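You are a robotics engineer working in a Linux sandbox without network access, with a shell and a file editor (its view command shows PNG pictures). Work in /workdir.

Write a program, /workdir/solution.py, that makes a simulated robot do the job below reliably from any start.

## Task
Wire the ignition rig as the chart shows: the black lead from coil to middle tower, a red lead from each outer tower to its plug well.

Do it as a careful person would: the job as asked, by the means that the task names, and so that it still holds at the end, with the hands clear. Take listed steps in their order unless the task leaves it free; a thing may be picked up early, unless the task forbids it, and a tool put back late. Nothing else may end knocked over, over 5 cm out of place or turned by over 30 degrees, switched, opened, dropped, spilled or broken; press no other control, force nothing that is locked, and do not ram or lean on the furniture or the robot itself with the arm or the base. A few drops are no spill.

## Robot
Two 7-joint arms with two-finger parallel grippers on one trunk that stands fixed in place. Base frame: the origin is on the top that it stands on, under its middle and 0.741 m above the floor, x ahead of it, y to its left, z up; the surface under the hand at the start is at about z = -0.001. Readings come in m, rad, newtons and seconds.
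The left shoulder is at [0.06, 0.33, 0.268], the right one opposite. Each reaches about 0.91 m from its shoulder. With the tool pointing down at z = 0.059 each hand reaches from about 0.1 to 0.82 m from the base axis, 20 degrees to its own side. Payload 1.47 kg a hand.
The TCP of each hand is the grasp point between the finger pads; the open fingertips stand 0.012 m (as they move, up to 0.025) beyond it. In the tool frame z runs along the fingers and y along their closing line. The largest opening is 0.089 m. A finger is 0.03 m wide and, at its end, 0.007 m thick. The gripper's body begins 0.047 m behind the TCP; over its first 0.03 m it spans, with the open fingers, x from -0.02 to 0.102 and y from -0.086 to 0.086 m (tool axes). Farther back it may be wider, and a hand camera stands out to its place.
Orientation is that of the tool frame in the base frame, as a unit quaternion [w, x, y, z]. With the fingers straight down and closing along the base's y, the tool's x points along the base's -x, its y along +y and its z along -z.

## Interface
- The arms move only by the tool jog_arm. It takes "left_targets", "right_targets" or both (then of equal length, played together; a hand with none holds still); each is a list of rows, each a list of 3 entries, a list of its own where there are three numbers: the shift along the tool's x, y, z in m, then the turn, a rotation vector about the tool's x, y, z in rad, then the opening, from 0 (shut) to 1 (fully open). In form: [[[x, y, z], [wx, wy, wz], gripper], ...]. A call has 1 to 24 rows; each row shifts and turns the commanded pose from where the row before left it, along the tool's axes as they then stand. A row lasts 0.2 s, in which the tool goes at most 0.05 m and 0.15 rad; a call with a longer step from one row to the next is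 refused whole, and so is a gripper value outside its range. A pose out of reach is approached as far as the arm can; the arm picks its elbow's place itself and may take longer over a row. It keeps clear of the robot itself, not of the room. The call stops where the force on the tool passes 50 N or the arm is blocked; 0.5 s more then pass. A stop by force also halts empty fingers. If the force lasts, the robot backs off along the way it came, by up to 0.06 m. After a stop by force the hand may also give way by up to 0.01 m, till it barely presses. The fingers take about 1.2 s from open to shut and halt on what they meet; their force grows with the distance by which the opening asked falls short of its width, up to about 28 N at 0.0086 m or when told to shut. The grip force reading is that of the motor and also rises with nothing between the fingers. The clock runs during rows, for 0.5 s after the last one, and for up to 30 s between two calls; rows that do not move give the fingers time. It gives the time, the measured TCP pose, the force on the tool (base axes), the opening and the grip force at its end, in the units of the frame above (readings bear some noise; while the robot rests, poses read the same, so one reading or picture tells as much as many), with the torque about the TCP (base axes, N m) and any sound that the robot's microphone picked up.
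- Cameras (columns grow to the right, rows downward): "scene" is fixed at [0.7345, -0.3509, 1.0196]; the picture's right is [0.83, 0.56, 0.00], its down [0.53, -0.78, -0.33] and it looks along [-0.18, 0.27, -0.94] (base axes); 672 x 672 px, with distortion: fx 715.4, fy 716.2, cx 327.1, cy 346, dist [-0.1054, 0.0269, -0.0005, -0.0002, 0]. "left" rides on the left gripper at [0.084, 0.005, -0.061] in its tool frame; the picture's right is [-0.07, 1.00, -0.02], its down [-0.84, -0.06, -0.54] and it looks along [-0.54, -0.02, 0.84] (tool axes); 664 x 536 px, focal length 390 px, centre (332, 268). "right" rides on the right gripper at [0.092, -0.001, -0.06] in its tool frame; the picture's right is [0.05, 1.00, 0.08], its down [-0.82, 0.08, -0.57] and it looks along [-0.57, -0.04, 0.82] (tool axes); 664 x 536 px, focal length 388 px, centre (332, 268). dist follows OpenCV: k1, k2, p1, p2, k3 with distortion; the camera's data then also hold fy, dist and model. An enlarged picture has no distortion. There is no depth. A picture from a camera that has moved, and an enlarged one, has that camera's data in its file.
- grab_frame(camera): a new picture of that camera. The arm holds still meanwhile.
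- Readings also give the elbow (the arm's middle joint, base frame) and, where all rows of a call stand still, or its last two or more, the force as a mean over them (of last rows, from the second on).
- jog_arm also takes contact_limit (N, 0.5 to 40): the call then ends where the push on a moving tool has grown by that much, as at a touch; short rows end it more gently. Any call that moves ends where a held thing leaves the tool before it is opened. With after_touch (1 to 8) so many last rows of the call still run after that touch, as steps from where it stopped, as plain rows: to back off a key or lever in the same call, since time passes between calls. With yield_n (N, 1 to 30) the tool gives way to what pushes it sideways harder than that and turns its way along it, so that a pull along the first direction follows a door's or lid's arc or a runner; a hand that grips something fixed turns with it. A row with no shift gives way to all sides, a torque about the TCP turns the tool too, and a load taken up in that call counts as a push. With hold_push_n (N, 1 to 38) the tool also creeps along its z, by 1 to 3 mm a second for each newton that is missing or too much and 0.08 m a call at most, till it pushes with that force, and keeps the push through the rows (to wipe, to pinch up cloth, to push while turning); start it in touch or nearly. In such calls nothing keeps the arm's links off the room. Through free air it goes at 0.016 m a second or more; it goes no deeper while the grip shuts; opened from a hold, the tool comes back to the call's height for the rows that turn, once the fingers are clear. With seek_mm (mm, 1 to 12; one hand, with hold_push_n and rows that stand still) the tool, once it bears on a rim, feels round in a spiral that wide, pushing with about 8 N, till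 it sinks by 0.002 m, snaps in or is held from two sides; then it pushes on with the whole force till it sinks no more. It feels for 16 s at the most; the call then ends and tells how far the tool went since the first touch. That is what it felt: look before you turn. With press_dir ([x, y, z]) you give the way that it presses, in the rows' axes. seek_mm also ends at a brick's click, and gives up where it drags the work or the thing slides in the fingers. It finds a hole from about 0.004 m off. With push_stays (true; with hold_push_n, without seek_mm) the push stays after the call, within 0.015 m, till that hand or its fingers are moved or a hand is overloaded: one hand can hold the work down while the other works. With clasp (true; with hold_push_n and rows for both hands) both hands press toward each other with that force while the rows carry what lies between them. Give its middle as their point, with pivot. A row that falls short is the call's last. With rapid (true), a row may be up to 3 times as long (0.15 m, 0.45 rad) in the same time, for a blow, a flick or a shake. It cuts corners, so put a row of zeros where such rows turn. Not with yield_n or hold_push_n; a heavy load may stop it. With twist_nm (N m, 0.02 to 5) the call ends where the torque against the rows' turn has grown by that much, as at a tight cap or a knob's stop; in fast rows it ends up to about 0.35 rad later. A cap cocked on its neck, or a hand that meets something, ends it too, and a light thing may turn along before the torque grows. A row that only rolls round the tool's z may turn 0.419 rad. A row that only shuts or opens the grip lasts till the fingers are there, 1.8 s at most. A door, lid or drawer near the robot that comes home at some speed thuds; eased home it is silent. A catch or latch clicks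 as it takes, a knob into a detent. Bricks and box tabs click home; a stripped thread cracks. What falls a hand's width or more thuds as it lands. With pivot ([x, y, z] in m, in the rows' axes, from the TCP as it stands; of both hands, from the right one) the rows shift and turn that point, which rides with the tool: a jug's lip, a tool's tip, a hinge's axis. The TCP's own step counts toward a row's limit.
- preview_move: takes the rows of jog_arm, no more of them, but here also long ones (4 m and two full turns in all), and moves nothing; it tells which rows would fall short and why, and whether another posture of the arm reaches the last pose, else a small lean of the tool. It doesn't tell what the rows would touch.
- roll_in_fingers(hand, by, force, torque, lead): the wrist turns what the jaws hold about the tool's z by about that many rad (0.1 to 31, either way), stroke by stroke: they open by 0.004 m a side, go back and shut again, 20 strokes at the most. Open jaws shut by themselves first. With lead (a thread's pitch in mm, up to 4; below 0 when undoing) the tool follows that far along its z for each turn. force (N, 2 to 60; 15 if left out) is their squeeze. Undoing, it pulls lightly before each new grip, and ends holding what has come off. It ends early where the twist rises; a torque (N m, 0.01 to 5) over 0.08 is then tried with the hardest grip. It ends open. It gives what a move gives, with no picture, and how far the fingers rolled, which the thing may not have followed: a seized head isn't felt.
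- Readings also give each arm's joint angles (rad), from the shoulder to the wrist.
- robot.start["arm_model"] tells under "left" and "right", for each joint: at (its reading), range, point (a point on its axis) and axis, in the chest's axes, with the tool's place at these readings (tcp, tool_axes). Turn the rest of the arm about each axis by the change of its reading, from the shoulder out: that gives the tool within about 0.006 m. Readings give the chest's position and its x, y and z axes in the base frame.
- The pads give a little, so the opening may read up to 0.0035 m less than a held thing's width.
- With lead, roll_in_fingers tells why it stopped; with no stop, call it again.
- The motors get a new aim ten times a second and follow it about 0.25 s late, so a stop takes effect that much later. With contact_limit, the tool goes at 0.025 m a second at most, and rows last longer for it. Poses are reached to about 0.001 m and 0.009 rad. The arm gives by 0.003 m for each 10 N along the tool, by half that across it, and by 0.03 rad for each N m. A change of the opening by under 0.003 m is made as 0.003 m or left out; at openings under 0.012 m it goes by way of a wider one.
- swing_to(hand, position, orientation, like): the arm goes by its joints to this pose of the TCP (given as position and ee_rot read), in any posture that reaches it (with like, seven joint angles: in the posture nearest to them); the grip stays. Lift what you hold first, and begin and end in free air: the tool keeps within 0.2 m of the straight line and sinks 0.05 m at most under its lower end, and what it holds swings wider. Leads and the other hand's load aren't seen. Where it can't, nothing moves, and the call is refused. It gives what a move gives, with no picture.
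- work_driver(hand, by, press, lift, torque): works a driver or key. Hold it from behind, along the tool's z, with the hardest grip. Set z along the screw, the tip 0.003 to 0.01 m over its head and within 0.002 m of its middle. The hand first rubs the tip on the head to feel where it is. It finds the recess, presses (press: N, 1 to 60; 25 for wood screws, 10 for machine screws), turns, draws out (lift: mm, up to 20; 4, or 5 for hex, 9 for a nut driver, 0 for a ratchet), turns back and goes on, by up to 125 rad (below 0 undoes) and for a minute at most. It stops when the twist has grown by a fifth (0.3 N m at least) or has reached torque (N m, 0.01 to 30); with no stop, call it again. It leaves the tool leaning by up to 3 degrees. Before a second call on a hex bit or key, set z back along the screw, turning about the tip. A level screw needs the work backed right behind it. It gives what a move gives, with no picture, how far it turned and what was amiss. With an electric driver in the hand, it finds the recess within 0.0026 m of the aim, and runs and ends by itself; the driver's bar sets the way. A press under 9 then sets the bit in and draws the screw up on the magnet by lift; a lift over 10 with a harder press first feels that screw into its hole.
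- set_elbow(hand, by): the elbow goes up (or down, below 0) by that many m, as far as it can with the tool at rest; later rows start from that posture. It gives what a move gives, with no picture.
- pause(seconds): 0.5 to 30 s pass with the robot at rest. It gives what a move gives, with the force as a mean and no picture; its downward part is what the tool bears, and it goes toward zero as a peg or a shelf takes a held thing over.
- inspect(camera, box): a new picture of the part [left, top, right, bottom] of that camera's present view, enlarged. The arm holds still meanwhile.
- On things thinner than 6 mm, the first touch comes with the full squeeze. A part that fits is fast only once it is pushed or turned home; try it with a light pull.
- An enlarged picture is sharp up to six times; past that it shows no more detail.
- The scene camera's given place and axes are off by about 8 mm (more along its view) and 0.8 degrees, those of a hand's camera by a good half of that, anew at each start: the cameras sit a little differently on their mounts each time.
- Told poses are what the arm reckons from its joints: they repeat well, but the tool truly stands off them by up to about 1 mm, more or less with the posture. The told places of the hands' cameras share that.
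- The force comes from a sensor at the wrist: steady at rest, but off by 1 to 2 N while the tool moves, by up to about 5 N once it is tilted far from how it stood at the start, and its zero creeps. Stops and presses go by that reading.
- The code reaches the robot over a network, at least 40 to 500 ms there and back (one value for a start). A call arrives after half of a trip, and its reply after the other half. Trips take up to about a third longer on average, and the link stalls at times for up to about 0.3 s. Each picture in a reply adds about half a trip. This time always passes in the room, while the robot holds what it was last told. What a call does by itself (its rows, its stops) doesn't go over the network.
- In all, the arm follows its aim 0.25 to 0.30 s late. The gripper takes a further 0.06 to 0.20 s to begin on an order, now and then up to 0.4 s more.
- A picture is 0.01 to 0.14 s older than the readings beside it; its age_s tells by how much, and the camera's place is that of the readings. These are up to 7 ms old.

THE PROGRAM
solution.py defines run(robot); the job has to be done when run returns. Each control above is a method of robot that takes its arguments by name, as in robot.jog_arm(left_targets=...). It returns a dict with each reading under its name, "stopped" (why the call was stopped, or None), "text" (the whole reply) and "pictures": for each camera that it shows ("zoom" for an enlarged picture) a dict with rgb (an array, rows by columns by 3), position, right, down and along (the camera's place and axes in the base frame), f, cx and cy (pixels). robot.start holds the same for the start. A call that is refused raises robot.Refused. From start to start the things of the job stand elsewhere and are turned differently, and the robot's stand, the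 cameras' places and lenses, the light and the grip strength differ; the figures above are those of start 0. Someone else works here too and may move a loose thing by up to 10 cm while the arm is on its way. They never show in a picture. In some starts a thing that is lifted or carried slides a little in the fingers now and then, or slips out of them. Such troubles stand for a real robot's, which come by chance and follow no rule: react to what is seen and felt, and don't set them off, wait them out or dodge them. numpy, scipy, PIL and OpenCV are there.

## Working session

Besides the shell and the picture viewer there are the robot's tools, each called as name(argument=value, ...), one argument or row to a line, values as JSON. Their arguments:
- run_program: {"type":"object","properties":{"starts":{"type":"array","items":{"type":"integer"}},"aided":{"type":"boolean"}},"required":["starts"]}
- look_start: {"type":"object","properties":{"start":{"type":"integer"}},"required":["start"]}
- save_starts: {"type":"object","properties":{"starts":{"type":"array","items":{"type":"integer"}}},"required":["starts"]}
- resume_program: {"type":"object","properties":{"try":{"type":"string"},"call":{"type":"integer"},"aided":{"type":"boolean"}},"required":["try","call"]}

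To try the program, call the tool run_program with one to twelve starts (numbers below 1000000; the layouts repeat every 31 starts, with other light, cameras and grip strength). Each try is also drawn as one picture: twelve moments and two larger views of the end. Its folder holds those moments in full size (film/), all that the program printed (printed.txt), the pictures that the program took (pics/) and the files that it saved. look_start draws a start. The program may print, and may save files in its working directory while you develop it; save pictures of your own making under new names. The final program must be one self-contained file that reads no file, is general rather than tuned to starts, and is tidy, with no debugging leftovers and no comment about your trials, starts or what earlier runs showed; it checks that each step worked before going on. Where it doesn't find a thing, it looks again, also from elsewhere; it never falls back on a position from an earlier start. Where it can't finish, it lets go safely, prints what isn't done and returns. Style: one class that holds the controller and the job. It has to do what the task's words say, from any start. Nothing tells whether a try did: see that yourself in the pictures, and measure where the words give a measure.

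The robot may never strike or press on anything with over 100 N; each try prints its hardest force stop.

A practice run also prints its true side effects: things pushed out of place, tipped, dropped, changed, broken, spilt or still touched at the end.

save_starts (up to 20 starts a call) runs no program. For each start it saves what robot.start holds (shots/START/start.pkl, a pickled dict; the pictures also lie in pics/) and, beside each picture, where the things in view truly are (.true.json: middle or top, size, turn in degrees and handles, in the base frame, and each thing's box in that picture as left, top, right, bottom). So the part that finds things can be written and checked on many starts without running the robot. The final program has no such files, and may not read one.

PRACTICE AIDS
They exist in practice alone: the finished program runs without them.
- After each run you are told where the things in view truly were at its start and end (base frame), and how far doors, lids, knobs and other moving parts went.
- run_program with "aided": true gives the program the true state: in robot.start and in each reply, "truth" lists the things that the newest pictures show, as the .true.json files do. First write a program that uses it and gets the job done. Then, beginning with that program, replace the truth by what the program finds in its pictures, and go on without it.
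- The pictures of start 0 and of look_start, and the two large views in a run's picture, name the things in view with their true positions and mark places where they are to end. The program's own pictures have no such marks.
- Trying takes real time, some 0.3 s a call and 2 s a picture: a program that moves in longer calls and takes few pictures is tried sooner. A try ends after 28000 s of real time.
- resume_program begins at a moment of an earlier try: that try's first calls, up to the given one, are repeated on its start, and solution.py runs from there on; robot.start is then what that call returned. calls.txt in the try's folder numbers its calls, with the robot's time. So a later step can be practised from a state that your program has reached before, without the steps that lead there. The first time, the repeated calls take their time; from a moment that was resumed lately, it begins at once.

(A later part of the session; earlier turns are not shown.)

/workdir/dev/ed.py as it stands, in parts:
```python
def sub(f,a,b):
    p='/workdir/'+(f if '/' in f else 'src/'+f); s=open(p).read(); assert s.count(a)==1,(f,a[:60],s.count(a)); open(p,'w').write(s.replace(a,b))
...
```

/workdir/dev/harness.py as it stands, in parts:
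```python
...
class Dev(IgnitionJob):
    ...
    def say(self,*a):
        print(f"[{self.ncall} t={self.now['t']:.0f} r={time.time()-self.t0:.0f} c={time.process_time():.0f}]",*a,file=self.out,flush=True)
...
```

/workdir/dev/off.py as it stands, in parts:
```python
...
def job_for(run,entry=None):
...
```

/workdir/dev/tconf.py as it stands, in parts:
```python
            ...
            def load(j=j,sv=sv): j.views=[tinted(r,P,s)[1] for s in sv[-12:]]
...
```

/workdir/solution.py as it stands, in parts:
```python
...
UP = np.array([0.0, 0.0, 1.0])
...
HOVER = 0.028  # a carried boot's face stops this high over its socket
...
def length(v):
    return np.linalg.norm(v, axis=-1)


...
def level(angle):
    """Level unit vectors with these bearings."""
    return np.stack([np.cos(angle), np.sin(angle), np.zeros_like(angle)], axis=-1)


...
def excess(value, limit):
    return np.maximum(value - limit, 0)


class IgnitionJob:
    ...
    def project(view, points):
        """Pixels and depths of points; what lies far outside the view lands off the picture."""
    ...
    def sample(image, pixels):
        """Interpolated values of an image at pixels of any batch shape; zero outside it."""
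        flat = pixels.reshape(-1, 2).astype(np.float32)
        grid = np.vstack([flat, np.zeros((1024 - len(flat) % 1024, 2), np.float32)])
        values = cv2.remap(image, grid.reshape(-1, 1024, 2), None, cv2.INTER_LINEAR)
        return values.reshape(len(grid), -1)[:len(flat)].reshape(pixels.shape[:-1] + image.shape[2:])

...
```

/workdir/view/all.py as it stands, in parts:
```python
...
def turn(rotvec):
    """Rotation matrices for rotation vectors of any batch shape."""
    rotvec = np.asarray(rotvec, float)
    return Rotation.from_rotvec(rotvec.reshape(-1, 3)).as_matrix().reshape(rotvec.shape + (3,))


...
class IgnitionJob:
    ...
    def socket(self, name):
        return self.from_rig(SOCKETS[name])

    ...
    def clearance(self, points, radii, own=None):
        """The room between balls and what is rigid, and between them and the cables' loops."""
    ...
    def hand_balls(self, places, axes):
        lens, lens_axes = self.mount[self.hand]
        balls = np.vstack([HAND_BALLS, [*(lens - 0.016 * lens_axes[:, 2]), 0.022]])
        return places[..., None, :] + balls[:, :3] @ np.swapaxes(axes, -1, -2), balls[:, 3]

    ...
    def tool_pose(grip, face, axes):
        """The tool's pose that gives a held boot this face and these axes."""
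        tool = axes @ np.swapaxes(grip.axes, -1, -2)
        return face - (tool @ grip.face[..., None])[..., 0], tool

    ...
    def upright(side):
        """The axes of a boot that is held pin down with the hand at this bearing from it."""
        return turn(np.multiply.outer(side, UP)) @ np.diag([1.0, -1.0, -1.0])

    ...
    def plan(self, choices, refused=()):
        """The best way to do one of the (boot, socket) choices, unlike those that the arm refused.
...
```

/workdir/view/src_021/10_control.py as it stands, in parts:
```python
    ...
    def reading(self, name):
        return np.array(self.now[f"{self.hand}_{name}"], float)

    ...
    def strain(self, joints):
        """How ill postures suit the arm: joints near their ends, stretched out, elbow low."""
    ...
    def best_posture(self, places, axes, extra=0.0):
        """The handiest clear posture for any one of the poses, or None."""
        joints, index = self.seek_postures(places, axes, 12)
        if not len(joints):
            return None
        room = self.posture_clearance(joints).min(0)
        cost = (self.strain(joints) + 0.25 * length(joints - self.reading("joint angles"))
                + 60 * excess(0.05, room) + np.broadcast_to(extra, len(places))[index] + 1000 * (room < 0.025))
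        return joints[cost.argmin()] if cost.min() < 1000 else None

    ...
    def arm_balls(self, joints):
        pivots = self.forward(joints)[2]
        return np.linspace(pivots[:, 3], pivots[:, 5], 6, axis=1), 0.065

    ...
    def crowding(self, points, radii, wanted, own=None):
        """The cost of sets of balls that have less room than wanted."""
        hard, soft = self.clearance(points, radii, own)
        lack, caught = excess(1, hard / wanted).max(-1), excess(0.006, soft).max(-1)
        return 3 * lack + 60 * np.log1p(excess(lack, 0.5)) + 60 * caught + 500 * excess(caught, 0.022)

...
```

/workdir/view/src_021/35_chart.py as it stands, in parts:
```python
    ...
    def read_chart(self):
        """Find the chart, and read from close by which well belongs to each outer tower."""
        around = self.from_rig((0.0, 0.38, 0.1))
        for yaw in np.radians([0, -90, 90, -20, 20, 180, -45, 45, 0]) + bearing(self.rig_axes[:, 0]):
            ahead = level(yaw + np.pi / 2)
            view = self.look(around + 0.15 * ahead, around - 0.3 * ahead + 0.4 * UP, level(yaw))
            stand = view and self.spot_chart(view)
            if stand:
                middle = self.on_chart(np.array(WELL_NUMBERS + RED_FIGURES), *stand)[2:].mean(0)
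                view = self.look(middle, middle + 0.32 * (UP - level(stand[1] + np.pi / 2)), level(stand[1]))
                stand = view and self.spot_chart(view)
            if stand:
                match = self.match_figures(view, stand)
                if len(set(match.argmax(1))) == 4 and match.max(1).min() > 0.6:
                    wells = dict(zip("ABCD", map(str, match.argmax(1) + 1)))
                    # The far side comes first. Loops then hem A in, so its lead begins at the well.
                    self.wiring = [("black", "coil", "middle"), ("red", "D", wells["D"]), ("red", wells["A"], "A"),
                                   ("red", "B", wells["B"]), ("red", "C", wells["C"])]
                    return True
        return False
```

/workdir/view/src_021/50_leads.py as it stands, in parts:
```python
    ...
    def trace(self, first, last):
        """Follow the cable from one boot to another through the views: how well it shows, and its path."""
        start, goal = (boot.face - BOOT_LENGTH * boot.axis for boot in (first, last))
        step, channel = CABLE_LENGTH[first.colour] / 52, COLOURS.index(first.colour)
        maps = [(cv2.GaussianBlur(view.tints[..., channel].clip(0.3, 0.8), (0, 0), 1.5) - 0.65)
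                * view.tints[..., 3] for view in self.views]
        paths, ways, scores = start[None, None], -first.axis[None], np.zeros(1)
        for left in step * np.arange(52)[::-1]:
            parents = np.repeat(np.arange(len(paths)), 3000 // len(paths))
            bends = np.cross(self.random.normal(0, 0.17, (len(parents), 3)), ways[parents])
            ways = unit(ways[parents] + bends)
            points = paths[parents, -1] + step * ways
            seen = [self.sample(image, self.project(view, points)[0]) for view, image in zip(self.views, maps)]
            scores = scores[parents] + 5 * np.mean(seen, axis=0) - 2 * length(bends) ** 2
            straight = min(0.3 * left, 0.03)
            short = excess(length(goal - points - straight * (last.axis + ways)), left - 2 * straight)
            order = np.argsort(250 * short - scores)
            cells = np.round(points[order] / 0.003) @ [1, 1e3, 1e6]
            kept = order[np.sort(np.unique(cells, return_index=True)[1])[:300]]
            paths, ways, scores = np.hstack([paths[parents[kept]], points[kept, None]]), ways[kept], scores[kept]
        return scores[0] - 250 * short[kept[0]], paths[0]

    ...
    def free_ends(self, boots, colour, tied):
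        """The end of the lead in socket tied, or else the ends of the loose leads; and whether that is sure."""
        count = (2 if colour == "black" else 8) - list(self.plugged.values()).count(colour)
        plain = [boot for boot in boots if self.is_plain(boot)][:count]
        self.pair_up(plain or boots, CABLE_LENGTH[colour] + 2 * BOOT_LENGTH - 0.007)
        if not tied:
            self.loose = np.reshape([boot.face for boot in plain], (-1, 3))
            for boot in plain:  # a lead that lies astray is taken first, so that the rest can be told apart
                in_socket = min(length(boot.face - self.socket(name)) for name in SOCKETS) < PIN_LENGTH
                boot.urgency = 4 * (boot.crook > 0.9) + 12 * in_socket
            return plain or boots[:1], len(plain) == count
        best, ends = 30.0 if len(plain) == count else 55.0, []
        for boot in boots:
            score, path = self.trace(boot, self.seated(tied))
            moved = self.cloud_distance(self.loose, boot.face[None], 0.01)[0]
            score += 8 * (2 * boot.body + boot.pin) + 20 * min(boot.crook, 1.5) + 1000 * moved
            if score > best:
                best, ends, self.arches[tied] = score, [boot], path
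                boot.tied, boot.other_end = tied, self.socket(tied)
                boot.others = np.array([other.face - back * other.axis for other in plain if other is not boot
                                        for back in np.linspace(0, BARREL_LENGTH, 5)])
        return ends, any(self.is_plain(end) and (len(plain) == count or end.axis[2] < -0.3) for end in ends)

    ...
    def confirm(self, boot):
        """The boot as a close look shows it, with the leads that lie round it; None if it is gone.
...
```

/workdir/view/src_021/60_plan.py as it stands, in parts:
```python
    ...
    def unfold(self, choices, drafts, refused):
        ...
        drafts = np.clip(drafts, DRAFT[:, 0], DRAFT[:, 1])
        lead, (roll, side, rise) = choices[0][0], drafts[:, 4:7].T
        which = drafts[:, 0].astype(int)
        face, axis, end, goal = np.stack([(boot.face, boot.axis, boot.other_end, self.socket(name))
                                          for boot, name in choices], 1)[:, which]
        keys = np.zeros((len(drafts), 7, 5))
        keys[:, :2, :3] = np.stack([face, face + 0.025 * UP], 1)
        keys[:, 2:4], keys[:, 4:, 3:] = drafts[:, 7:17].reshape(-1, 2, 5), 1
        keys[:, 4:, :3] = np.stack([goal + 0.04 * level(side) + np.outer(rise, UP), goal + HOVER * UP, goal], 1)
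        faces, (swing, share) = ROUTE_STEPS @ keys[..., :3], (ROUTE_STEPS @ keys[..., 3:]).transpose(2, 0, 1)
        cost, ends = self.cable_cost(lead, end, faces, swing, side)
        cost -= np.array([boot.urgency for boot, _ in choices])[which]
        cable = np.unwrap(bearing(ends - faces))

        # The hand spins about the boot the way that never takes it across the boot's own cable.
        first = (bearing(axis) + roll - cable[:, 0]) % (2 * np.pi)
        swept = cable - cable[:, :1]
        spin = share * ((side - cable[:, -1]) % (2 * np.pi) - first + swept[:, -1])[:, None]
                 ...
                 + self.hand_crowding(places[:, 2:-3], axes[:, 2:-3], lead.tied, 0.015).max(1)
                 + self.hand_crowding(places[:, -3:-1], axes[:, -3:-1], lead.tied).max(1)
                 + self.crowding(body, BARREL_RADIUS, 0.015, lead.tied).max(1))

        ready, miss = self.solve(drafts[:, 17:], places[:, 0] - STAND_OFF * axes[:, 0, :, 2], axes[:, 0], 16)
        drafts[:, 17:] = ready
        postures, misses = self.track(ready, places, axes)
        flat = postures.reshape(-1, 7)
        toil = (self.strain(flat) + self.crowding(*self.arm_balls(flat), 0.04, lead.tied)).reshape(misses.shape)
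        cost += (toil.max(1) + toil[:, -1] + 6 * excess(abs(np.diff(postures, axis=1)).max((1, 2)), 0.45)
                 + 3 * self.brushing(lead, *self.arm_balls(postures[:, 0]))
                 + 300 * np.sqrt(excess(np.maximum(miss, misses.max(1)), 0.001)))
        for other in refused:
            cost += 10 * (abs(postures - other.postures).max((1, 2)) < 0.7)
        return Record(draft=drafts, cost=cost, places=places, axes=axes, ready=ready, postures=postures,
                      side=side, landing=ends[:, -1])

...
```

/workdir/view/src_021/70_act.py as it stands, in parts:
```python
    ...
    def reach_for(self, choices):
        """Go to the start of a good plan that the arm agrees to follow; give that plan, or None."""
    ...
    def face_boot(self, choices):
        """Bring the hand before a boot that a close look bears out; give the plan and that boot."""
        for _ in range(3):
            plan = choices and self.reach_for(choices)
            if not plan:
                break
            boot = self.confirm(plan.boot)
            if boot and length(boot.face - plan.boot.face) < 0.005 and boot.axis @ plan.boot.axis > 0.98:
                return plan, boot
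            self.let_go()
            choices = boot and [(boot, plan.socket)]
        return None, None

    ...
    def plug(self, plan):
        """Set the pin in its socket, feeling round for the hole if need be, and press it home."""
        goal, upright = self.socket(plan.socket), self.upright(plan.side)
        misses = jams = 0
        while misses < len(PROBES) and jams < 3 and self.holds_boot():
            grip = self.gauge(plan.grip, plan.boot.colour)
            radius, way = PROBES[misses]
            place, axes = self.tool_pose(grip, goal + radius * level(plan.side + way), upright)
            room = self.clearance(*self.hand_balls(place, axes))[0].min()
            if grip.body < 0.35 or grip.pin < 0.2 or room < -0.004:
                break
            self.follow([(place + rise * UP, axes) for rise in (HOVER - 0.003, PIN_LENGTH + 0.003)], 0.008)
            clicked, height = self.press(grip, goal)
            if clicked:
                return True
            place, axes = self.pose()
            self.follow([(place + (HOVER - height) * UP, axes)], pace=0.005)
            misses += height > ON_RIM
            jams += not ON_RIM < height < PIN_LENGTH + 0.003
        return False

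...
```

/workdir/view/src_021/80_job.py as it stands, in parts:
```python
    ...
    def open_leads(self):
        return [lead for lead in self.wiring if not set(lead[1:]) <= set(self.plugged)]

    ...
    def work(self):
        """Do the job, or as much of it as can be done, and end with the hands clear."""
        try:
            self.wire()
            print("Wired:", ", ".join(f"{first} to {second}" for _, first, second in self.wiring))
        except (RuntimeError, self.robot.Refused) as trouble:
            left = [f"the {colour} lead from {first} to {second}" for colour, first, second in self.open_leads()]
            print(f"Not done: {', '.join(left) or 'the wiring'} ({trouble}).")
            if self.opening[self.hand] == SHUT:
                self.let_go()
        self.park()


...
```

```bash
cd /workdir && cat dev/harness.py && cat dev/mk.py && cat dev/odd.sh && cat dev/say.sh && cat dev/ed.py && ls; awk 'length>110 {print FILENAME": "FNR": "length}' src/*.py
```

```text
# ======================= development harness =======================
import pickle, time
class Dev(IgnitionJob):
    def __init__(self, robot):
        self.log=[]; self.t0=time.time(); self.tag='start'; self.ncall=0; self.out=open('say.txt','w')
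        pickle.dump(dict(robot.start),open('start.pkl','wb'))
        super().__init__(robot)
    def say(self,*a):
        print(f"[{self.ncall} t={self.now['t']:.0f} r={time.time()-self.t0:.0f} c={time.process_time():.0f}]",*a,file=self.out,flush=True)
    def call(self, control, **k):
        try: o=super().call(control,**k)
        except self.robot.Refused as e:
            self.say('REFUSED',control,e); raise
        self.ncall+=1
        if hasattr(self,'pg'):
            g,goal,F=self.pg; p,R=self.pose(); F=self.reading('contact_force')-F
            W=R@g.axes; self.trace.append('%.1f,%.1f,%.1f:%.0f,%.0f,%.0f'%(*((p+R@g.face-goal)*[1e3,1e3,0]@W)[:2],(p+R@g.face-goal)[2]*1e3,*(F*[1,1,0]@W)[:2],F[2]))
        if o.get('stopped') or o.get('heard') not in(None,'snap'): self.say(control,'STOP' if o.get('stopped') else '',str(o.get('stopped'))[:110],'| heard',o.get('heard'),'F',self.reading('contact_force'),'at',self.rr(self.pose()[0]))
        if control=='swing_to' and np.abs(self.reading('joint angles')-k['like']).max()>.35: self.say('SWING DIFFERS',np.round(k['like'],2),self.reading('joint angles'))
        for name,p in (o.get('pictures') or {}).items():
            self.log.append(dict(call=self.ncall,tag=self.tag,name=name,cam=k.get('camera'),pic={a:b for a,b in p.items() if a!='rgb'},truth=o.get('truth'),pose=self.pose(),q=self.reading('joint angles'),width=float(self.reading('grip_width')),state=self.state()))
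        return o
    def note(self,kind,**k): self.log.append(dict(kind=kind,call=self.ncall,pose=self.pose(),q=self.reading('joint angles'),width=float(self.reading('grip_width')),state=self.state(),**k))
    def mm(self,v): return np.round(np.asarray(v)*1000,1).tolist()
    def rr(self,v): return np.round(self.to_rig(v)*1000).astype(int).tolist()
    def state(self):
        return pickle.dumps({k:v for k,v in vars(self).items() if k not in('robot','now','log','t0','tag','ncall','out','views')})
    def dump(self):
        pickle.dump(self.log,open('log.pkl','wb'))
    def scene(self,P=None,size=.6):
        tag,self.tag=self.tag,'scene'
        v=self.as_view(self.robot.start['pictures']['scene']); H,W=v.rgb.shape[:2]
        q,d=self.project(v,self.from_rig((0,.05,.12)) if P is None else P); r=min(size/2*v.focal[0]/d,H/2-1,W/2-1); q=np.clip(q,r,np.array([W,H])-r)
        o=self.call('inspect',camera='scene',box=[int(x) for x in(q[0]-r,q[1]-r,q[0]+r,q[1]+r)]); self.tag=tag; return o
    def calibrate(self):
        self.tag='calib'; ok=super().calibrate()
        self.say('calib',ok,self.hand,self.mm(self.rig_origin),round(np.degrees(bearing(self.rig_axes[:,0])),2),self.mm(self.mount_error.get(self.hand,0)))
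        t=[x for l in self.log for x in (l.get('truth') or []) if x['name']=='ignition rig']
        if t: self.say('  rig err',self.mm(self.rig_origin-[*t[0]['centre'][:2],t[0]['foot_top_z'][0]]))
        return ok
    def spot_chart(self,view):
        s=super().spot_chart(view); self.say('chart',s and (self.rr(s[0]),round(float(s[1]),2))); return s
    def match_figures(self,*a):
        m=super().match_figures(*a); self.say(m.argmax(1)+1,m.max(1).round(2)); return m
    def read_chart(self):
        self.tag='chart'; return super().read_chart()
    def follow_rig(self):
        o=self.rig_origin; super().follow_rig()
        if length(o-self.rig_origin)>1e-6: self.say('RIG MOVED',self.mm(self.rig_origin-o))
    def look_round(self,boot):
        self.say('LOOK ROUND',boot.colour,self.rr(boot.face)); return super().look_round(boot)
    def take_stock(self):
        n=set(self.plugged); super().take_stock()
        if n!=set(self.plugged): self.say('CAME OUT',n-set(self.plugged))
    def true_boot(self,P):
        t=[x for x in self.now.get('truth') or [] if 'boot' in x['name']]
        return min(t,key=lambda x:length(x['centre']-P)) if t else None
    def plan(self,choices,refused=()):
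        self.note('plan',choices=choices); p=super().plan(choices,refused); r=self.rr
        self.say('PLAN',p.socket,r(p.boot.face),'c%.1f'%p.cost,'g%.0f/%.1f/%.0f'%(np.degrees(p.draft[1]),*p.draft[2:4]*1e3),'r%.0f'%np.degrees(p.draft[4]),'side%.0f'%np.degrees(wrapped(p.side-bearing(self.rig_axes[:,0]))),'' if p.boot.tied else r(p.landing)[:2])
        return p
    def can_follow(self,poses):
        ok=super().can_follow(poses)
        if not ok or self.ncall<45: self.say('preview',ok,self.now['text'][:200])
        return ok
    def press(self,grip,goal):
        p,R=self.pose(); at=np.round((p+R@grip.face-goal)@R@grip.axes*1e3,1).tolist(); self.trace=[]; self.pg=(grip,goal,self.reading('contact_force')); r=super().press(grip,goal); t=self.trace; del self.trace,self.pg
        self.say('press',r[0],at,'%.1f'%(r[1]*1e3),*(t if not r[0] else [len(t),t[0],t[-3] if len(t)>2 else ''])); return r

    def way_clear(self,*a):
        s=super().way_clear(*a)
        if length(s)>1e-4: self.say('shove',self.mm(s@self.rig_axes))
        return s
    def pick(self,plan,boot):
        self.tag='pick'; self.note('pick',plan=plan,boot=boot); ok=super().pick(plan,boot); w=self.reading('grip_width')
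        (ok and .0155<w<.0175) or self.say('odd width' if ok else 'PICK FAILED',w); self.tag='picked'; self.picture(); return ok
    def carry(self,plan):
        self.tag='carry'; ok=super().carry(plan); ok or self.say('CARRY FAILED',self.reading('grip_width'),'dq %.2f'%abs(self.reading('joint angles')-plan.postures[-2]).max()); return ok
    def plug(self,plan):
        self.tag='plug'; self.note('plug',plan=plan); ok=super().plug(plan); p,R=self.pose()
        self.say('PLUGGED' if ok else 'PLUG FAILED',plan.socket); return ok
    def survey(self,*a):
        self.tag='survey'; return super().survey(*a)
    def free_ends(self,boots,colour,tied):
        B,sure=super().free_ends(boots,colour,tied); self.dump()
        self.say('free',colour,tied,len(B),'' if sure else 'UNSURE',*[(self.rr(self.middle(b)),'t%d'%np.degrees(np.arccos(-b.axis[2])),'%.2f/%.2f'%(b.body,b.pin)) for b in B if tied or not self.lies_flat(b)],'TRUE',[(x['name'][0],self.rr(np.array(x['centre'])),x['tilt']) for x in self.now.get('truth') or [] if 'boot' in x['name'] and 2<x['tilt']<87])
        return B,sure
    def confirm(self,boot):
        self.tag='confirm'; self.note('confirm',boot=boot); b=super().confirm(boot); t=self.true_boot(boot.face); self.tag='pick'
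        self.say('confirm',b and ('moved',self.mm(self.middle(b)-self.middle(boot)),'%.2f/%.2f'%(b.body,b.pin),'t%d'%np.degrees(np.arccos(-b.axis[2]))),t and ('err',self.mm(self.middle(b or boot)-t['centre']),t['tilt'])); return b
    def gauge(self,grip,colour):
        self.tag='gauge'; g=super().gauge(grip,colour); p,R=self.pose(); t=self.true_boot(p); self.tag='plug'
        self.say('gauge',g and (self.mm((g.face-grip.face)@grip.axes),'%.0fdeg %.2f/%.2f'%(np.degrees((g.axes[:,2]@grip.axes)[0]),g.body,g.pin)),t and g and ('err',self.mm((g.face-.012*g.axes[:,2]-R.T@(t['centre']-p))@grip.axes),'tilt',t['tilt'])); return g
    def let_go(self,*a,**k):
        r=super().let_go(*a,**k); self.scene(); return r
"""mk.py script [run call]: build solution.py, optionally with the state of an earlier run at a call"""
import sys,glob,pickle,base64,zlib,numpy as np
out=''.join(open(f).read() for f in sorted(glob.glob('/workdir/src/*.py')))+open('/workdir/dev/harness.py').read()
if len(sys.argv)>2:
    run,call=sys.argv[2],int(sys.argv[3])
    L=[l for l in pickle.load(open(f'/workdir/runs/{run}/log.pkl','rb')) if l['call']<=call]
    st=pickle.load(open(f'/workdir/runs/{run}/start.pkl','rb'))
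    pics={k:{**p,'rgb':np.zeros_like(p['rgb'])} for k,p in st['pictures'].items()}
    plans=[l['plan'] for l in L if 'plan' in l]
    out+='\nSAVED=%r\n'%base64.b64encode(zlib.compress(pickle.dumps((L[-1]['state'],pics,plans[-1] if plans else None,call))))
    out+='''
def restore(cls,robot):
    import base64,zlib
    state,pics,plan,call=pickle.loads(zlib.decompress(base64.b64decode(SAVED)))
    robot.start['pictures']=pics
    j=cls(robot); vars(j).update(pickle.loads(state)); j.ncall=call
    return j,plan
'''
out+=open('/workdir/dev/'+sys.argv[1]).read()
open('/workdir/solution.py','w').write(out)
#!/bin/bash
# odd.sh RUNNO [width] [extra pattern]
for d in /workdir/runs/$1_start*; do r=$(basename $d); echo "== $r $(tail -1 $d/calls.txt) $(cut -c1-40 $d/printed.txt | tail -1)"; /workdir/dev/say.sh $r ${2:-130} | grep -E "touch|FAILED|left the tool|MOVED|CAME|blocked|force|press False${3:+|$3}" | head -${4:-14}; done
#!/bin/bash
# say.sh run [width]
sed -e 's/stopped in row \([0-9]*\) ([a-z]* hand): /r\1 /' -e 's/the force on the tool changed by as much as was asked[^|]*/touch /' -e 's/it sank and bears again[^|]*/sank /' -e 's/; the commanded[^|]*/ /' -e 's/ r=[0-9]* c=[0-9]*//' -e 's/jog_arm STOP //' -e 's/| heard None//' -e "s/'//g" -e 's/, /,/g' /workdir/runs/$1/say.txt | cut -c1-${2:-200}
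def sub(f,a,b):
    p='/workdir/'+(f if '/' in f else 'src/'+f); s=open(p).read(); assert s.count(a)==1,(f,a[:60],s.count(a)); open(p,'w').write(s.replace(a,b))
def meth(f,name,new):
    """replace a whole method"""
    import re
    p='/workdir/'+(f if '/' in f else 'src/'+f); s=open(p).read()
    m=re.search(r'(    @staticmethod\n)?    def '+name+r'\(.*?(?=\n    (def |@|# ---)|\Z)',s,re.S); assert m,name
    tail=s[m.end():]
    open(p,'w').write(s[:m.start()]+new.rstrip('\n')+('\n' if tail else '\n\n')+tail if new else s[:m.start()]+tail.lstrip('\n'))
__pycache__
dev
pics
runs
shots
solution.py
src
start0
view
src/10_control.py: 155: 111
src/35_chart.py: 67: 115
src/50_leads.py: 73: 111
src/50_leads.py: 80: 113
src/50_leads.py: 99: 112
src/60_plan.py: 117: 112
src/60_plan.py: 146: 112
src/80_job.py: 41: 113
```

```bash
cd /workdir && cat dev/off.py; cat dev/run_full.py; grep -h -B1 -A3 "gauge" runs/021_start63/say.txt | cut -c1-260 | sed -n 1,60p
```

```text
"""offline access to the program's methods on logged runs"""
import sys, glob, pickle, os, types, numpy as np, cv2
sys.path.insert(0,'/workdir/dev')
import common
src=''.join(open(f).read() for f in sorted(glob.glob('/workdir/src/*.py')))
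S=types.ModuleType('S'); exec(compile(src,'/workdir/view/all.py','exec'),S.__dict__); open('/workdir/view/all.py','w').write(src)
globals().update({k:v for k,v in S.__dict__.items() if not k.startswith('__')})
np.set_printoptions(precision=3,suppress=True,linewidth=170)
class FakeRobot:
    class Refused(Exception): pass
    def __init__(s,start): s.start=start
def job_for(run,entry=None):
    n=int(run.rstrip('/').split('start')[-1])
    p=f'/workdir/runs/{run}/start.pkl'
    st=pickle.load(open(p,'rb')) if os.path.exists(p) else common.load(n%31)
    j=S.IgnitionJob(FakeRobot(st))
    if entry is not None:
        vars(j).update(pickle.loads(entry['state']))
        j.now[j.hand+'_joint angles']=entry['q']; j.now[j.hand+'_position']=entry['pose'][0]
        j.now[j.hand+'_ee_rot']=np.roll(S.Rotation.from_matrix(entry['pose'][1]).as_quat(),1); j.now[j.hand+'_grip_width']=entry['width']
    return j
def log_of(run):
    L=pickle.load(open(f'/workdir/runs/{run}/log.pkl','rb'))
    files=sorted((f for f in glob.glob(f'/workdir/runs/{run}/pics/*.png') if not os.path.basename(f).startswith('000_')),key=lambda f:int(os.path.basename(f).split('_')[0]))
    P=[l for l in L if 'pic' in l]
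    for l in P:
        if 'file' in l: l['file']=f'/workdir/runs/{run}/'+l['file']
    if P and 'file' not in P[0]:
        files=files[len(files)-len(P):]
        for l,f in zip(P,files): l['file']=f
    return L
def view_of(j,l,correct=True):
    v=j.as_view({**l['pic'],'rgb':cv2.imread(l['file'])[...,::-1].copy()})
    return j.corrected(v,j.mount_error.get(j.hand,np.zeros(6))) if correct and l['cam']!='scene' else v
def run(robot):
    j=Dev(robot)
    try: j.work()
    finally: j.dump()
[43 t=82 r=107 c=17] shove [0.0, -4.0, 0.0]
[53 t=102 r=151 c=17] gauge ([0.2, -0.5, 0.6], '0deg 0.74/0.84') ('err', [-0.3, -0.5, 0.3], 'tilt', 0)
[61 t=115 r=183 c=17] press True [-0.1, -0.3, -18.9] -0.2 7 -0.6,-0.7,12.6:-1,-1,1 -0.5,-0.6,4.3:2,2,18
[61 t=115 r=183 c=17] PLUGGED middle
[78 t=142 r=220 c=23] free black middle 1  ([126, 223, 130], 't46', '0.83/0.84') TRUE [('b', [126, 223, 130], 47)]
--
[82 t=158 r=241 c=27] confirm ('moved', [0.2, 0.3, 0.1], '0.65/0.84', 't46') ('err', [0.1, 0.3, 0.1], 47)
[89 t=172 r=263 c=27] gauge ([-0.1, -0.3, -0.6], '-1deg 0.66/0.84') ('err', [-0.2, -0.3, -0.1], 'tilt', 1)
[99 t=188 r=302 c=27] press True [-0.1, -0.3, -18.5] 0.0 9 -0.1,-0.0,13.1:-0,0,2 -0.3,0.2,4.5:1,-1,21
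[99 t=188 r=302 c=27] PLUGGED coil
[114 t=212 r=332 c=34] free red None 8  ([-153, 159, 11], 't82', '0.79/0.80') TRUE []
--
[126 t=247 r=389 c=39] shove [-0.5, -12.0, 0.0]
[136 t=267 r=440 c=40] gauge ([-0.3, -0.2, -9.6], '1deg 0.78/0.84') ('err', [1.5, 0.1, -0.1], 'tilt', 1)
[140 t=274 r=460 c=40] press False [-0.2, -0.4, -19.6] 14.1 0.2,-1.0,14.6:2,2,5 0.4,-1.0,14.2:2,3,7 0.8,-0.7,13.7:0,0,0
[142 t=275 r=467 c=40] gauge ([-0.4, -0.2, -9.8], '1deg 0.78/0.84') ('err', [1.5, -0.1, -0.2], 'tilt', 1)
[155 t=296 r=526 c=40] press False [2.3, 0.0, -18.8] 3.6 0.8,-0.6,12.8:-3,-1,2 0.8,-0.5,11.4:-0,2,6 0.8,-0.3,7.2:-0,1,6 0.7,-0.6,6.1:2,3,11 0.8,-0.4,5.2:1,3,16 0.9,-0.5,4.8:1,4,21 1.0,-0.5,4.7:3,6,28 1.1,-0.4,4.5:1,5,33 1.1,-0.3,4.5:1,3,36 1.0,-0.1,4.3:2,3,40 
[157 t=298 r=535 c=40] gauge ([-0.9, -0.1, -9.6], '-0deg 0.81/0.84') ('err', [0.7, -0.2, 1.0], 'tilt', 1)
[160 t=304 r=548 c=40] press False [2.4, -0.1, -18.8] 15.4 2.3,-0.2,15.4:1,2,6 2.2,-0.0,15.3:-1,-0,1
[162 t=305 r=556 c=40] gauge ([-0.6, -0.2, -9.5], '-0deg 0.80/0.84') ('err', [1.0, -0.5, 0.2], 'tilt', 1)
[165 t=311 r=569 c=40] press False [-1.9, -0.1, -18.5] 15.5 -2.2,-0.4,15.6:2,3,6 -2.4,-0.5,15.5:-0,-0,0
[167 t=312 r=576 c=40] gauge ([-0.6, -0.3, -9.6], '0deg 0.79/0.84') ('err', [1.1, -0.3, 0.2], 'tilt', 1)
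[171 t=319 r=594 c=40] press False [1.2, -1.6, -18.9] 13.8 1.1,-1.7,14.6:1,2,3 0.8,-1.3,13.9:-0,2,6 0.6,-1.1,13.5:-1,3,1
[173 t=321 r=602 c=40] gauge ([-0.5, -0.3, -10.1], '-0deg 0.77/0.84') ('err', [1.3, -0.3, -0.2], 'tilt', 0)
[176 t=326 r=615 c=40] press False [-1.0, 1.4, -19.3] 16.0 -1.2,0.9,16.1:2,3,7 -1.5,0.7,16.1:-1,0,0
[178 t=328 r=623 c=40] gauge ([-0.6, -0.3, -10.0], '0deg 0.78/0.84') ('err', [1.3, 0.2, 0.2], 'tilt', 1)
[181 t=334 r=637 c=40] press False [-1.2, -2.3, -19.4] 15.8 -1.1,-2.6,15.9:2,3,7 -1.1,-2.8,15.8:-0,-0,0
[183 t=335 r=644 c=40] gauge ([-0.5, -0.3, -9.8], '0deg 0.77/0.84') ('err', [1.0, -0.0, 0.1], 'tilt', 1)
[197 t=358 r=710 c=40] press False [0.3, 1.8, -18.7] 3.6 0.7,0.3,14.1:0,-1,2 0.4,-0.5,11.9:-1,-3,3 0.3,-0.3,10.7:2,0,7 0.4,-0.6,6.2:0,-0,6 0.5,-0.4,5.6:2,2,12 0.3,-0.4,4.8:4,5,18 0.4,-0.3,4.7:2,4,23 0.5,-0.3,4.6:2,4,29 0.7,-0.4,4.4:2,5,35 0.7,-0.3,4.4:1,3,37 0
[199 t=360 r=718 c=40] gauge ([-1.0, 0.0, -9.9], '-1deg 0.78/0.83') ('err', [0.8, 0.1, 0.3], 'tilt', 1)
[212 t=380 r=769 c=40] press False [0.6, 1.5, -19.1] 3.9 0.4,0.6,14.4:-1,-1,3 0.3,-0.2,12.3:-2,-2,3 0.1,-0.2,10.4:1,1,7 0.3,-0.3,6.1:1,1,7 0.2,-0.1,5.4:1,2,12 0.3,-0.3,4.8:3,3,17 0.2,-0.5,4.7:3,6,24 0.4,-0.3,4.6:2,5,29 0.6,-0.4,4.4:1,2,33 0.6,-0.4,4.5:3,5,39 0
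[213 t=382 r=776 c=40] PLUG FAILED D
[231 t=416 r=838 c=48] free red None 8  TRUE []
--
[237 t=439 r=863 c=53] shove [2.5, -11.7, 0.0]
[247 t=459 r=923 c=53] gauge ([-0.9, -0.1, 0.7], '-1deg 0.81/0.84') ('err', [0.2, -0.1, 0.8], 'tilt', 0)
[257 t=475 r=971 c=53] press True [-0.2, 0.1, -19.2] -0.7 9 -0.4,-0.5,12.5:-0,-1,0 -0.3,-0.5,3.6:4,4,25
[257 t=475 r=971 c=53] PLUGGED D
[272 t=496 r=1004 c=60] free red D 1  ([168, 191, 29], 't6', '0.73/0.32') TRUE [('r', [170, 190, 28], 8)]
--
[276 t=512 r=1025 c=64] confirm ('moved', [0.6, -0.2, -0.4], '0.89/0.47', 't7') ('err', [-0.9, 0.6, 0.0], 8)
[283 t=528 r=1068 c=64] gauge ([-0.7, -0.1, -0.1], '1deg 0.83/0.84') ('err', [-0.3, 0.2, 0.0], 'tilt', 0)
[290 t=539 r=1097 c=64] press True [-0.1, 0.5, -18.3] 0.1 6 0.2,0.7,12.1:-0,1,1 0.6,0.9,4.5:0,-1,12
[290 t=539 r=1097 c=64] PLUGGED 2
[305 t=560 r=1130 c=70] free red None 6  TRUE []
--
[309 t=576 r=1150 c=75] confirm ('moved', [-0.2, 0.0, -0.2], '0.89/0.80', 't90') ('err', [0.1, -0.1, 0.1], 90)
[317 t=594 r=1189 c=75] gauge ([-0.8, -0.3, 0.1], '1deg 0.86/0.68') ('err', [-0.8, -0.7, 0.4], 'tilt', 1)
[325 t=607 r=1223 c=75] press True [-0.3, 0.6, -19.3] -0.3 7 0.1,0.8,12.3:-2,1,2 0.3,0.8,4.1:-1,-3,23
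[325 t=607 r=1223 c=75] PLUGGED 1
[340 t=628 r=1254 c=82] free red 1 1  ([113, 112, 34], 't39', '0.78/0.54') TRUE [('r', [113, 113, 34], 41)]
--
[346 t=650 r=1279 c=88] shove [5.7, 1.7, 0.0]
[351 t=659 r=1303 c=88] gauge ([-0.2, -0.1, 0.4], '-0deg 0.85/0.84') ('err', [0.3, -0.6, 0.6], 'tilt', 0)
[359 t=672 r=1336 c=88] press True [0.4, 0.7, -19.2] -0.5 7 0.3,0.6,12.1:-0,-0,1 0.2,0.7,3.9:3,-4,14
[359 t=672 r=1336 c=88] PLUGGED A
[375 t=694 r=1365 c=94] free red None 4  TRUE []
--
[379 t=710 r=1384 c=99] confirm ('moved', [-0.2, 0.3, 0.2], '0.89/0.73', 't90') ('err', [-0.2, 0.1, 0.1], 90)
[388 t=729 r=1422 c=99] gauge ([-0.5, -0.1, -0.0], '1deg 0.87/0.82') ('err', [-0.8, -0.1, 0.5], 'tilt', 1)
```

```bash
cd /workdir/dev && cat > rooms.py <<'E'
from off import *
import re,ast
for d in sorted(glob.glob('/workdir/runs/02[01]_start*')):
    run=os.path.basename(d)
    try: L=pickle.load(open(d+'/log.pkl','rb'))
    except Exception as e: continue
    lines=open(d+'/say.txt').read().split('\n')
    out=[]
    for l in L:
        if l.get('kind')=='plug':
            j=job_for(run,l); plan=l['plan']
            g=None;res=None
            for s in lines:
                m=re.match(r'\[(\d+) .*?\] (.*)',s)
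                if not m or int(m[1])<=l['call']: continue
                if g is None and m[2].startswith('gauge'):
                    mm=re.match(r"gauge \((\[.*?\]), '(-?\d+)deg",m[2]); g=(np.array(ast.literal_eval(mm[1]))/1e3,int(mm[2]))
                if m[2].startswith('PLUG'): res=m[2]; break
            if g is None: continue
            grip=Record(face=plan.grip.face+plan.grip.axes@g[0],axes=plan.grip.axes@turn([0,np.radians(g[1]),0]))
            pl,ax=j.tool_pose(grip,j.socket(plan.socket),j.upright(plan.side))
            room=j.clearance(*j.hand_balls(pl,ax))[0].min()
            out.append('%s%s:%.1f(%.0f)'%('' if res and res.startswith('PLUGGED') else '!',plan.socket[:1],room*1e3,g[0][2]*1e3))
    print(run[4:],*out)
E
OMP_NUM_THREADS=1 python rooms.py
```

```text
start15
start25
start29
start30
start26 !m:6.0(0) m:6.9(1) c:7.6(0) D:5.1(-0)
start27 m:6.2(1) c:5.9(-0) D:4.0(0) 2:3.6(-0) 1:3.2(-0) A:3.4(1) B:7.1(0) 3:3.7(0) C:6.0(0) 4:3.2(-1)
start62 m:6.8(2) c:6.2(0) D:4.9(0) 2:3.6(-0) 1:2.6(-1) A:4.0(0) B:7.5(0) 3:3.0(-1) C:5.9(0) 4:6.5(1)
start63 m:6.0(1) c:5.5(-1) !D:3.5(-10) D:4.7(1) 2:3.3(-0) 1:3.3(0) A:3.8(0) B:8.0(-0) 3:4.4(1) C:5.8(-0) 4:3.8(-0)
start64 c:7.4(2) m:6.3(0) D:5.7(1) 2:3.3(-0) 1:4.1(1) A:1.8(0) B:4.6(-0) 3:2.9(-1) C:5.7(-1) 4:3.4(-0)
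start65 m:6.5(-1) c:6.5(0) D:4.8(1) 2:4.2(0) 1:3.2(0) A:3.0(1) B:7.0(-1) 3:3.6(-0) C:8.5(-0) 4:3.2(-0)
start67 m:6.2(1) c:6.3(-0) D:4.8(0) 2:3.1(-0) 1:3.8(0) A:4.2(-1) B:6.7(-0) 3:2.8(-0) C:7.3(0) 4:3.4(-0)
start68 m:6.5(1) c:5.6(-1) D:4.4(0) 2:3.4(-0) 1:3.4(-0) A:3.3(-0) B:4.9(-1) 3:5.1(1) C:5.6(-0) 4:3.5(-0)
start69 m:6.3(1) c:6.3(0) D:4.5(0) 2:2.9(-1) 1:3.7(0) A:4.3(-0) B:6.6(-1) 3:3.2(-0) C:7.7(1) 4:4.0(0)
start70 !m:6.1(-0) m:7.2(1) c:6.2(-0) D:5.2(0) 2:0.8(-3) 1:2.7(0) A:3.1(-0) B:6.7(-0) 3:3.8(0) C:8.7(0) 4:3.7(-0)
start71 m:7.0(-1) c:6.5(0) D:6.6(-0) 2:3.9(-0) 1:2.1(-0) A:1.9(0) B:5.7(0) 3:4.2(0) C:7.3(1) 4:4.1(1)
start72 c:5.0(-1) m:5.9(0) D:6.7(0) 2:4.3(0) 1:3.6(0) A:4.1(1) B:5.4(0) 3:5.5(2) C:7.5(1) 4:3.3(-0)
```

```bash
cd /workdir/dev && cat > /tmp/e1.py <<'E'
import sys; sys.path.insert(0,'/workdir/dev')
from ed import *
sub('70_act.py','''        for _ in range(3):
            plan = choices and self.reach_for(choices)
            if not plan:
                break
            boot = self.confirm(plan.boot)
            if boot and length(boot.face - plan.boot.face) < 0.005 and boot.axis @ plan.boot.axis > 0.98:
                return plan, boot
''','''        for slack in (0.005, 0.007, 0.010):
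            plan = choices and self.reach_for(choices)
            if not plan:
                break
            boot = self.confirm(plan.boot)
            if boot and length([boot.face - plan.boot.face, (boot.axis - plan.boot.axis) / 40]).max() < slack:
                return plan, boot
''')
sub('70_act.py','''            if grip.body < 0.35 or grip.pin < 0.2 or room < -0.004:
''','''            slid_back = (plan.grip.face - grip.face) @ grip.axes[:, 2]
            if grip.body < 0.35 or grip.pin < 0.2 or room < -0.004 or slid_back > 0.007:
''')
sub('10_control.py','''        cost = (self.strain(joints) + 0.25 * length(joints - self.reading("joint angles"))
                + 60 * excess(0.05, room) + np.broadcast_to(extra, len(places))[index] + 1000 * (room < 0.025))
''','''        cost = (np.broadcast_to(extra, len(places))[index] + 60 * excess(0.05, room) + 1000 * (room < 0.025)
                + self.strain(joints) + 0.25 * length(joints - self.reading("joint angles")))
''')
sub('35_chart.py','''                    self.wiring = [("black", "coil", "middle"), ("red", "D", wells["D"]), ("red", wells["A"], "A"),
                                   ("red", "B", wells["B"]), ("red", "C", wells["C"])]
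''','''                    reds = [("D", wells["D"]), (wells["A"], "A"), ("B", wells["B"]), ("C", wells["C"])]
                    self.wiring = [("black", "coil", "middle")] + [("red", *ends) for ends in reds]
''')
sub('50_leads.py','''            seen = [self.sample(image, self.project(view, points)[0]) for view, image in zip(self.views, maps)]
''','''            seen = [self.sample(tint, self.project(view, points)[0]) for view, tint in zip(self.views, maps)]
''')
sub('50_leads.py','''            paths, ways, scores = np.hstack([paths[parents[kept]], points[kept, None]]), ways[kept], scores[kept]
''','''            paths = np.hstack([paths[parents[kept]], points[kept, None]])
            ways, scores = ways[kept], scores[kept]
''')
sub('50_leads.py','''"""The end of the lead in socket tied, or else the ends of the loose leads; and whether that is sure."""''',
'''"""The free end of the lead in socket tied, else those of the loose leads; and if that is sure."""''')
sub('60_plan.py','''        keys[:, 4:, :3] = np.stack([goal + 0.04 * level(side) + np.outer(rise, UP), goal + HOVER * UP, goal], 1)
''','''        keys[:, 4, :3] = goal + 0.04 * level(side) + np.outer(rise, UP)
        keys[:, 5:, :3] = np.stack([goal + HOVER * UP, goal], 1)
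''')
sub('60_plan.py','''        toil = (self.strain(flat) + self.crowding(*self.arm_balls(flat), 0.04, lead.tied)).reshape(misses.shape)
''','''        toil = self.strain(flat) + self.crowding(*self.arm_balls(flat), 0.04, lead.tied)
        toil = toil.reshape(misses.shape)
''')
s=open('/workdir/src/10_control.py').read().rstrip('\n')+'\n\n'; open('/workdir/src/10_control.py','w').write(s)
s=open('/workdir/src/80_job.py').read().rstrip('\n')+'\n'; open('/workdir/src/80_job.py','w').write(s)
E
python /tmp/e1.py && cd /workdir && cat src/*.py > solution.py && (python -m pyflakes solution.py; python -c "import solution"; awk 'length>110 {print FNR": "length}' solution.py; wc -l solution.py; grep -n -B2 -A2 "# -------" solution.py | grep -c '^[0-9]*-$')
```

```text
1404: 113
1412 solution.py
22
python3.13: No module named pyflakes
```

```bash
cd /workdir && cat > /tmp/e2.py <<'E'
import sys; sys.path.insert(0,'/workdir/dev')
from ed import *
sub('80_job.py','''            left = [f"the {colour} lead from {first} to {second}" for colour, first, second in self.open_leads()]
''','''            left = ["the {} lead from {} to {}".format(*lead) for lead in self.open_leads()]
''')
E
python /tmp/e2.py && cat src/*.py > solution.py && python -c "import solution" && awk 'length>110' solution.py; grep -n "print\|pickle\|open(" solution.py; rm -rf view/src_022; cp -r src view/src_022
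```

```text
650:        """The place and turn at which the chart's print fits a view, or None; arms keep clear of it."""
1402:            print("Wired:", ", ".join(f"{first} to {second}" for _, first, second in self.wiring))
1405:            print(f"Not done: {', '.join(left) or 'the wiring'} ({trouble}).")
```

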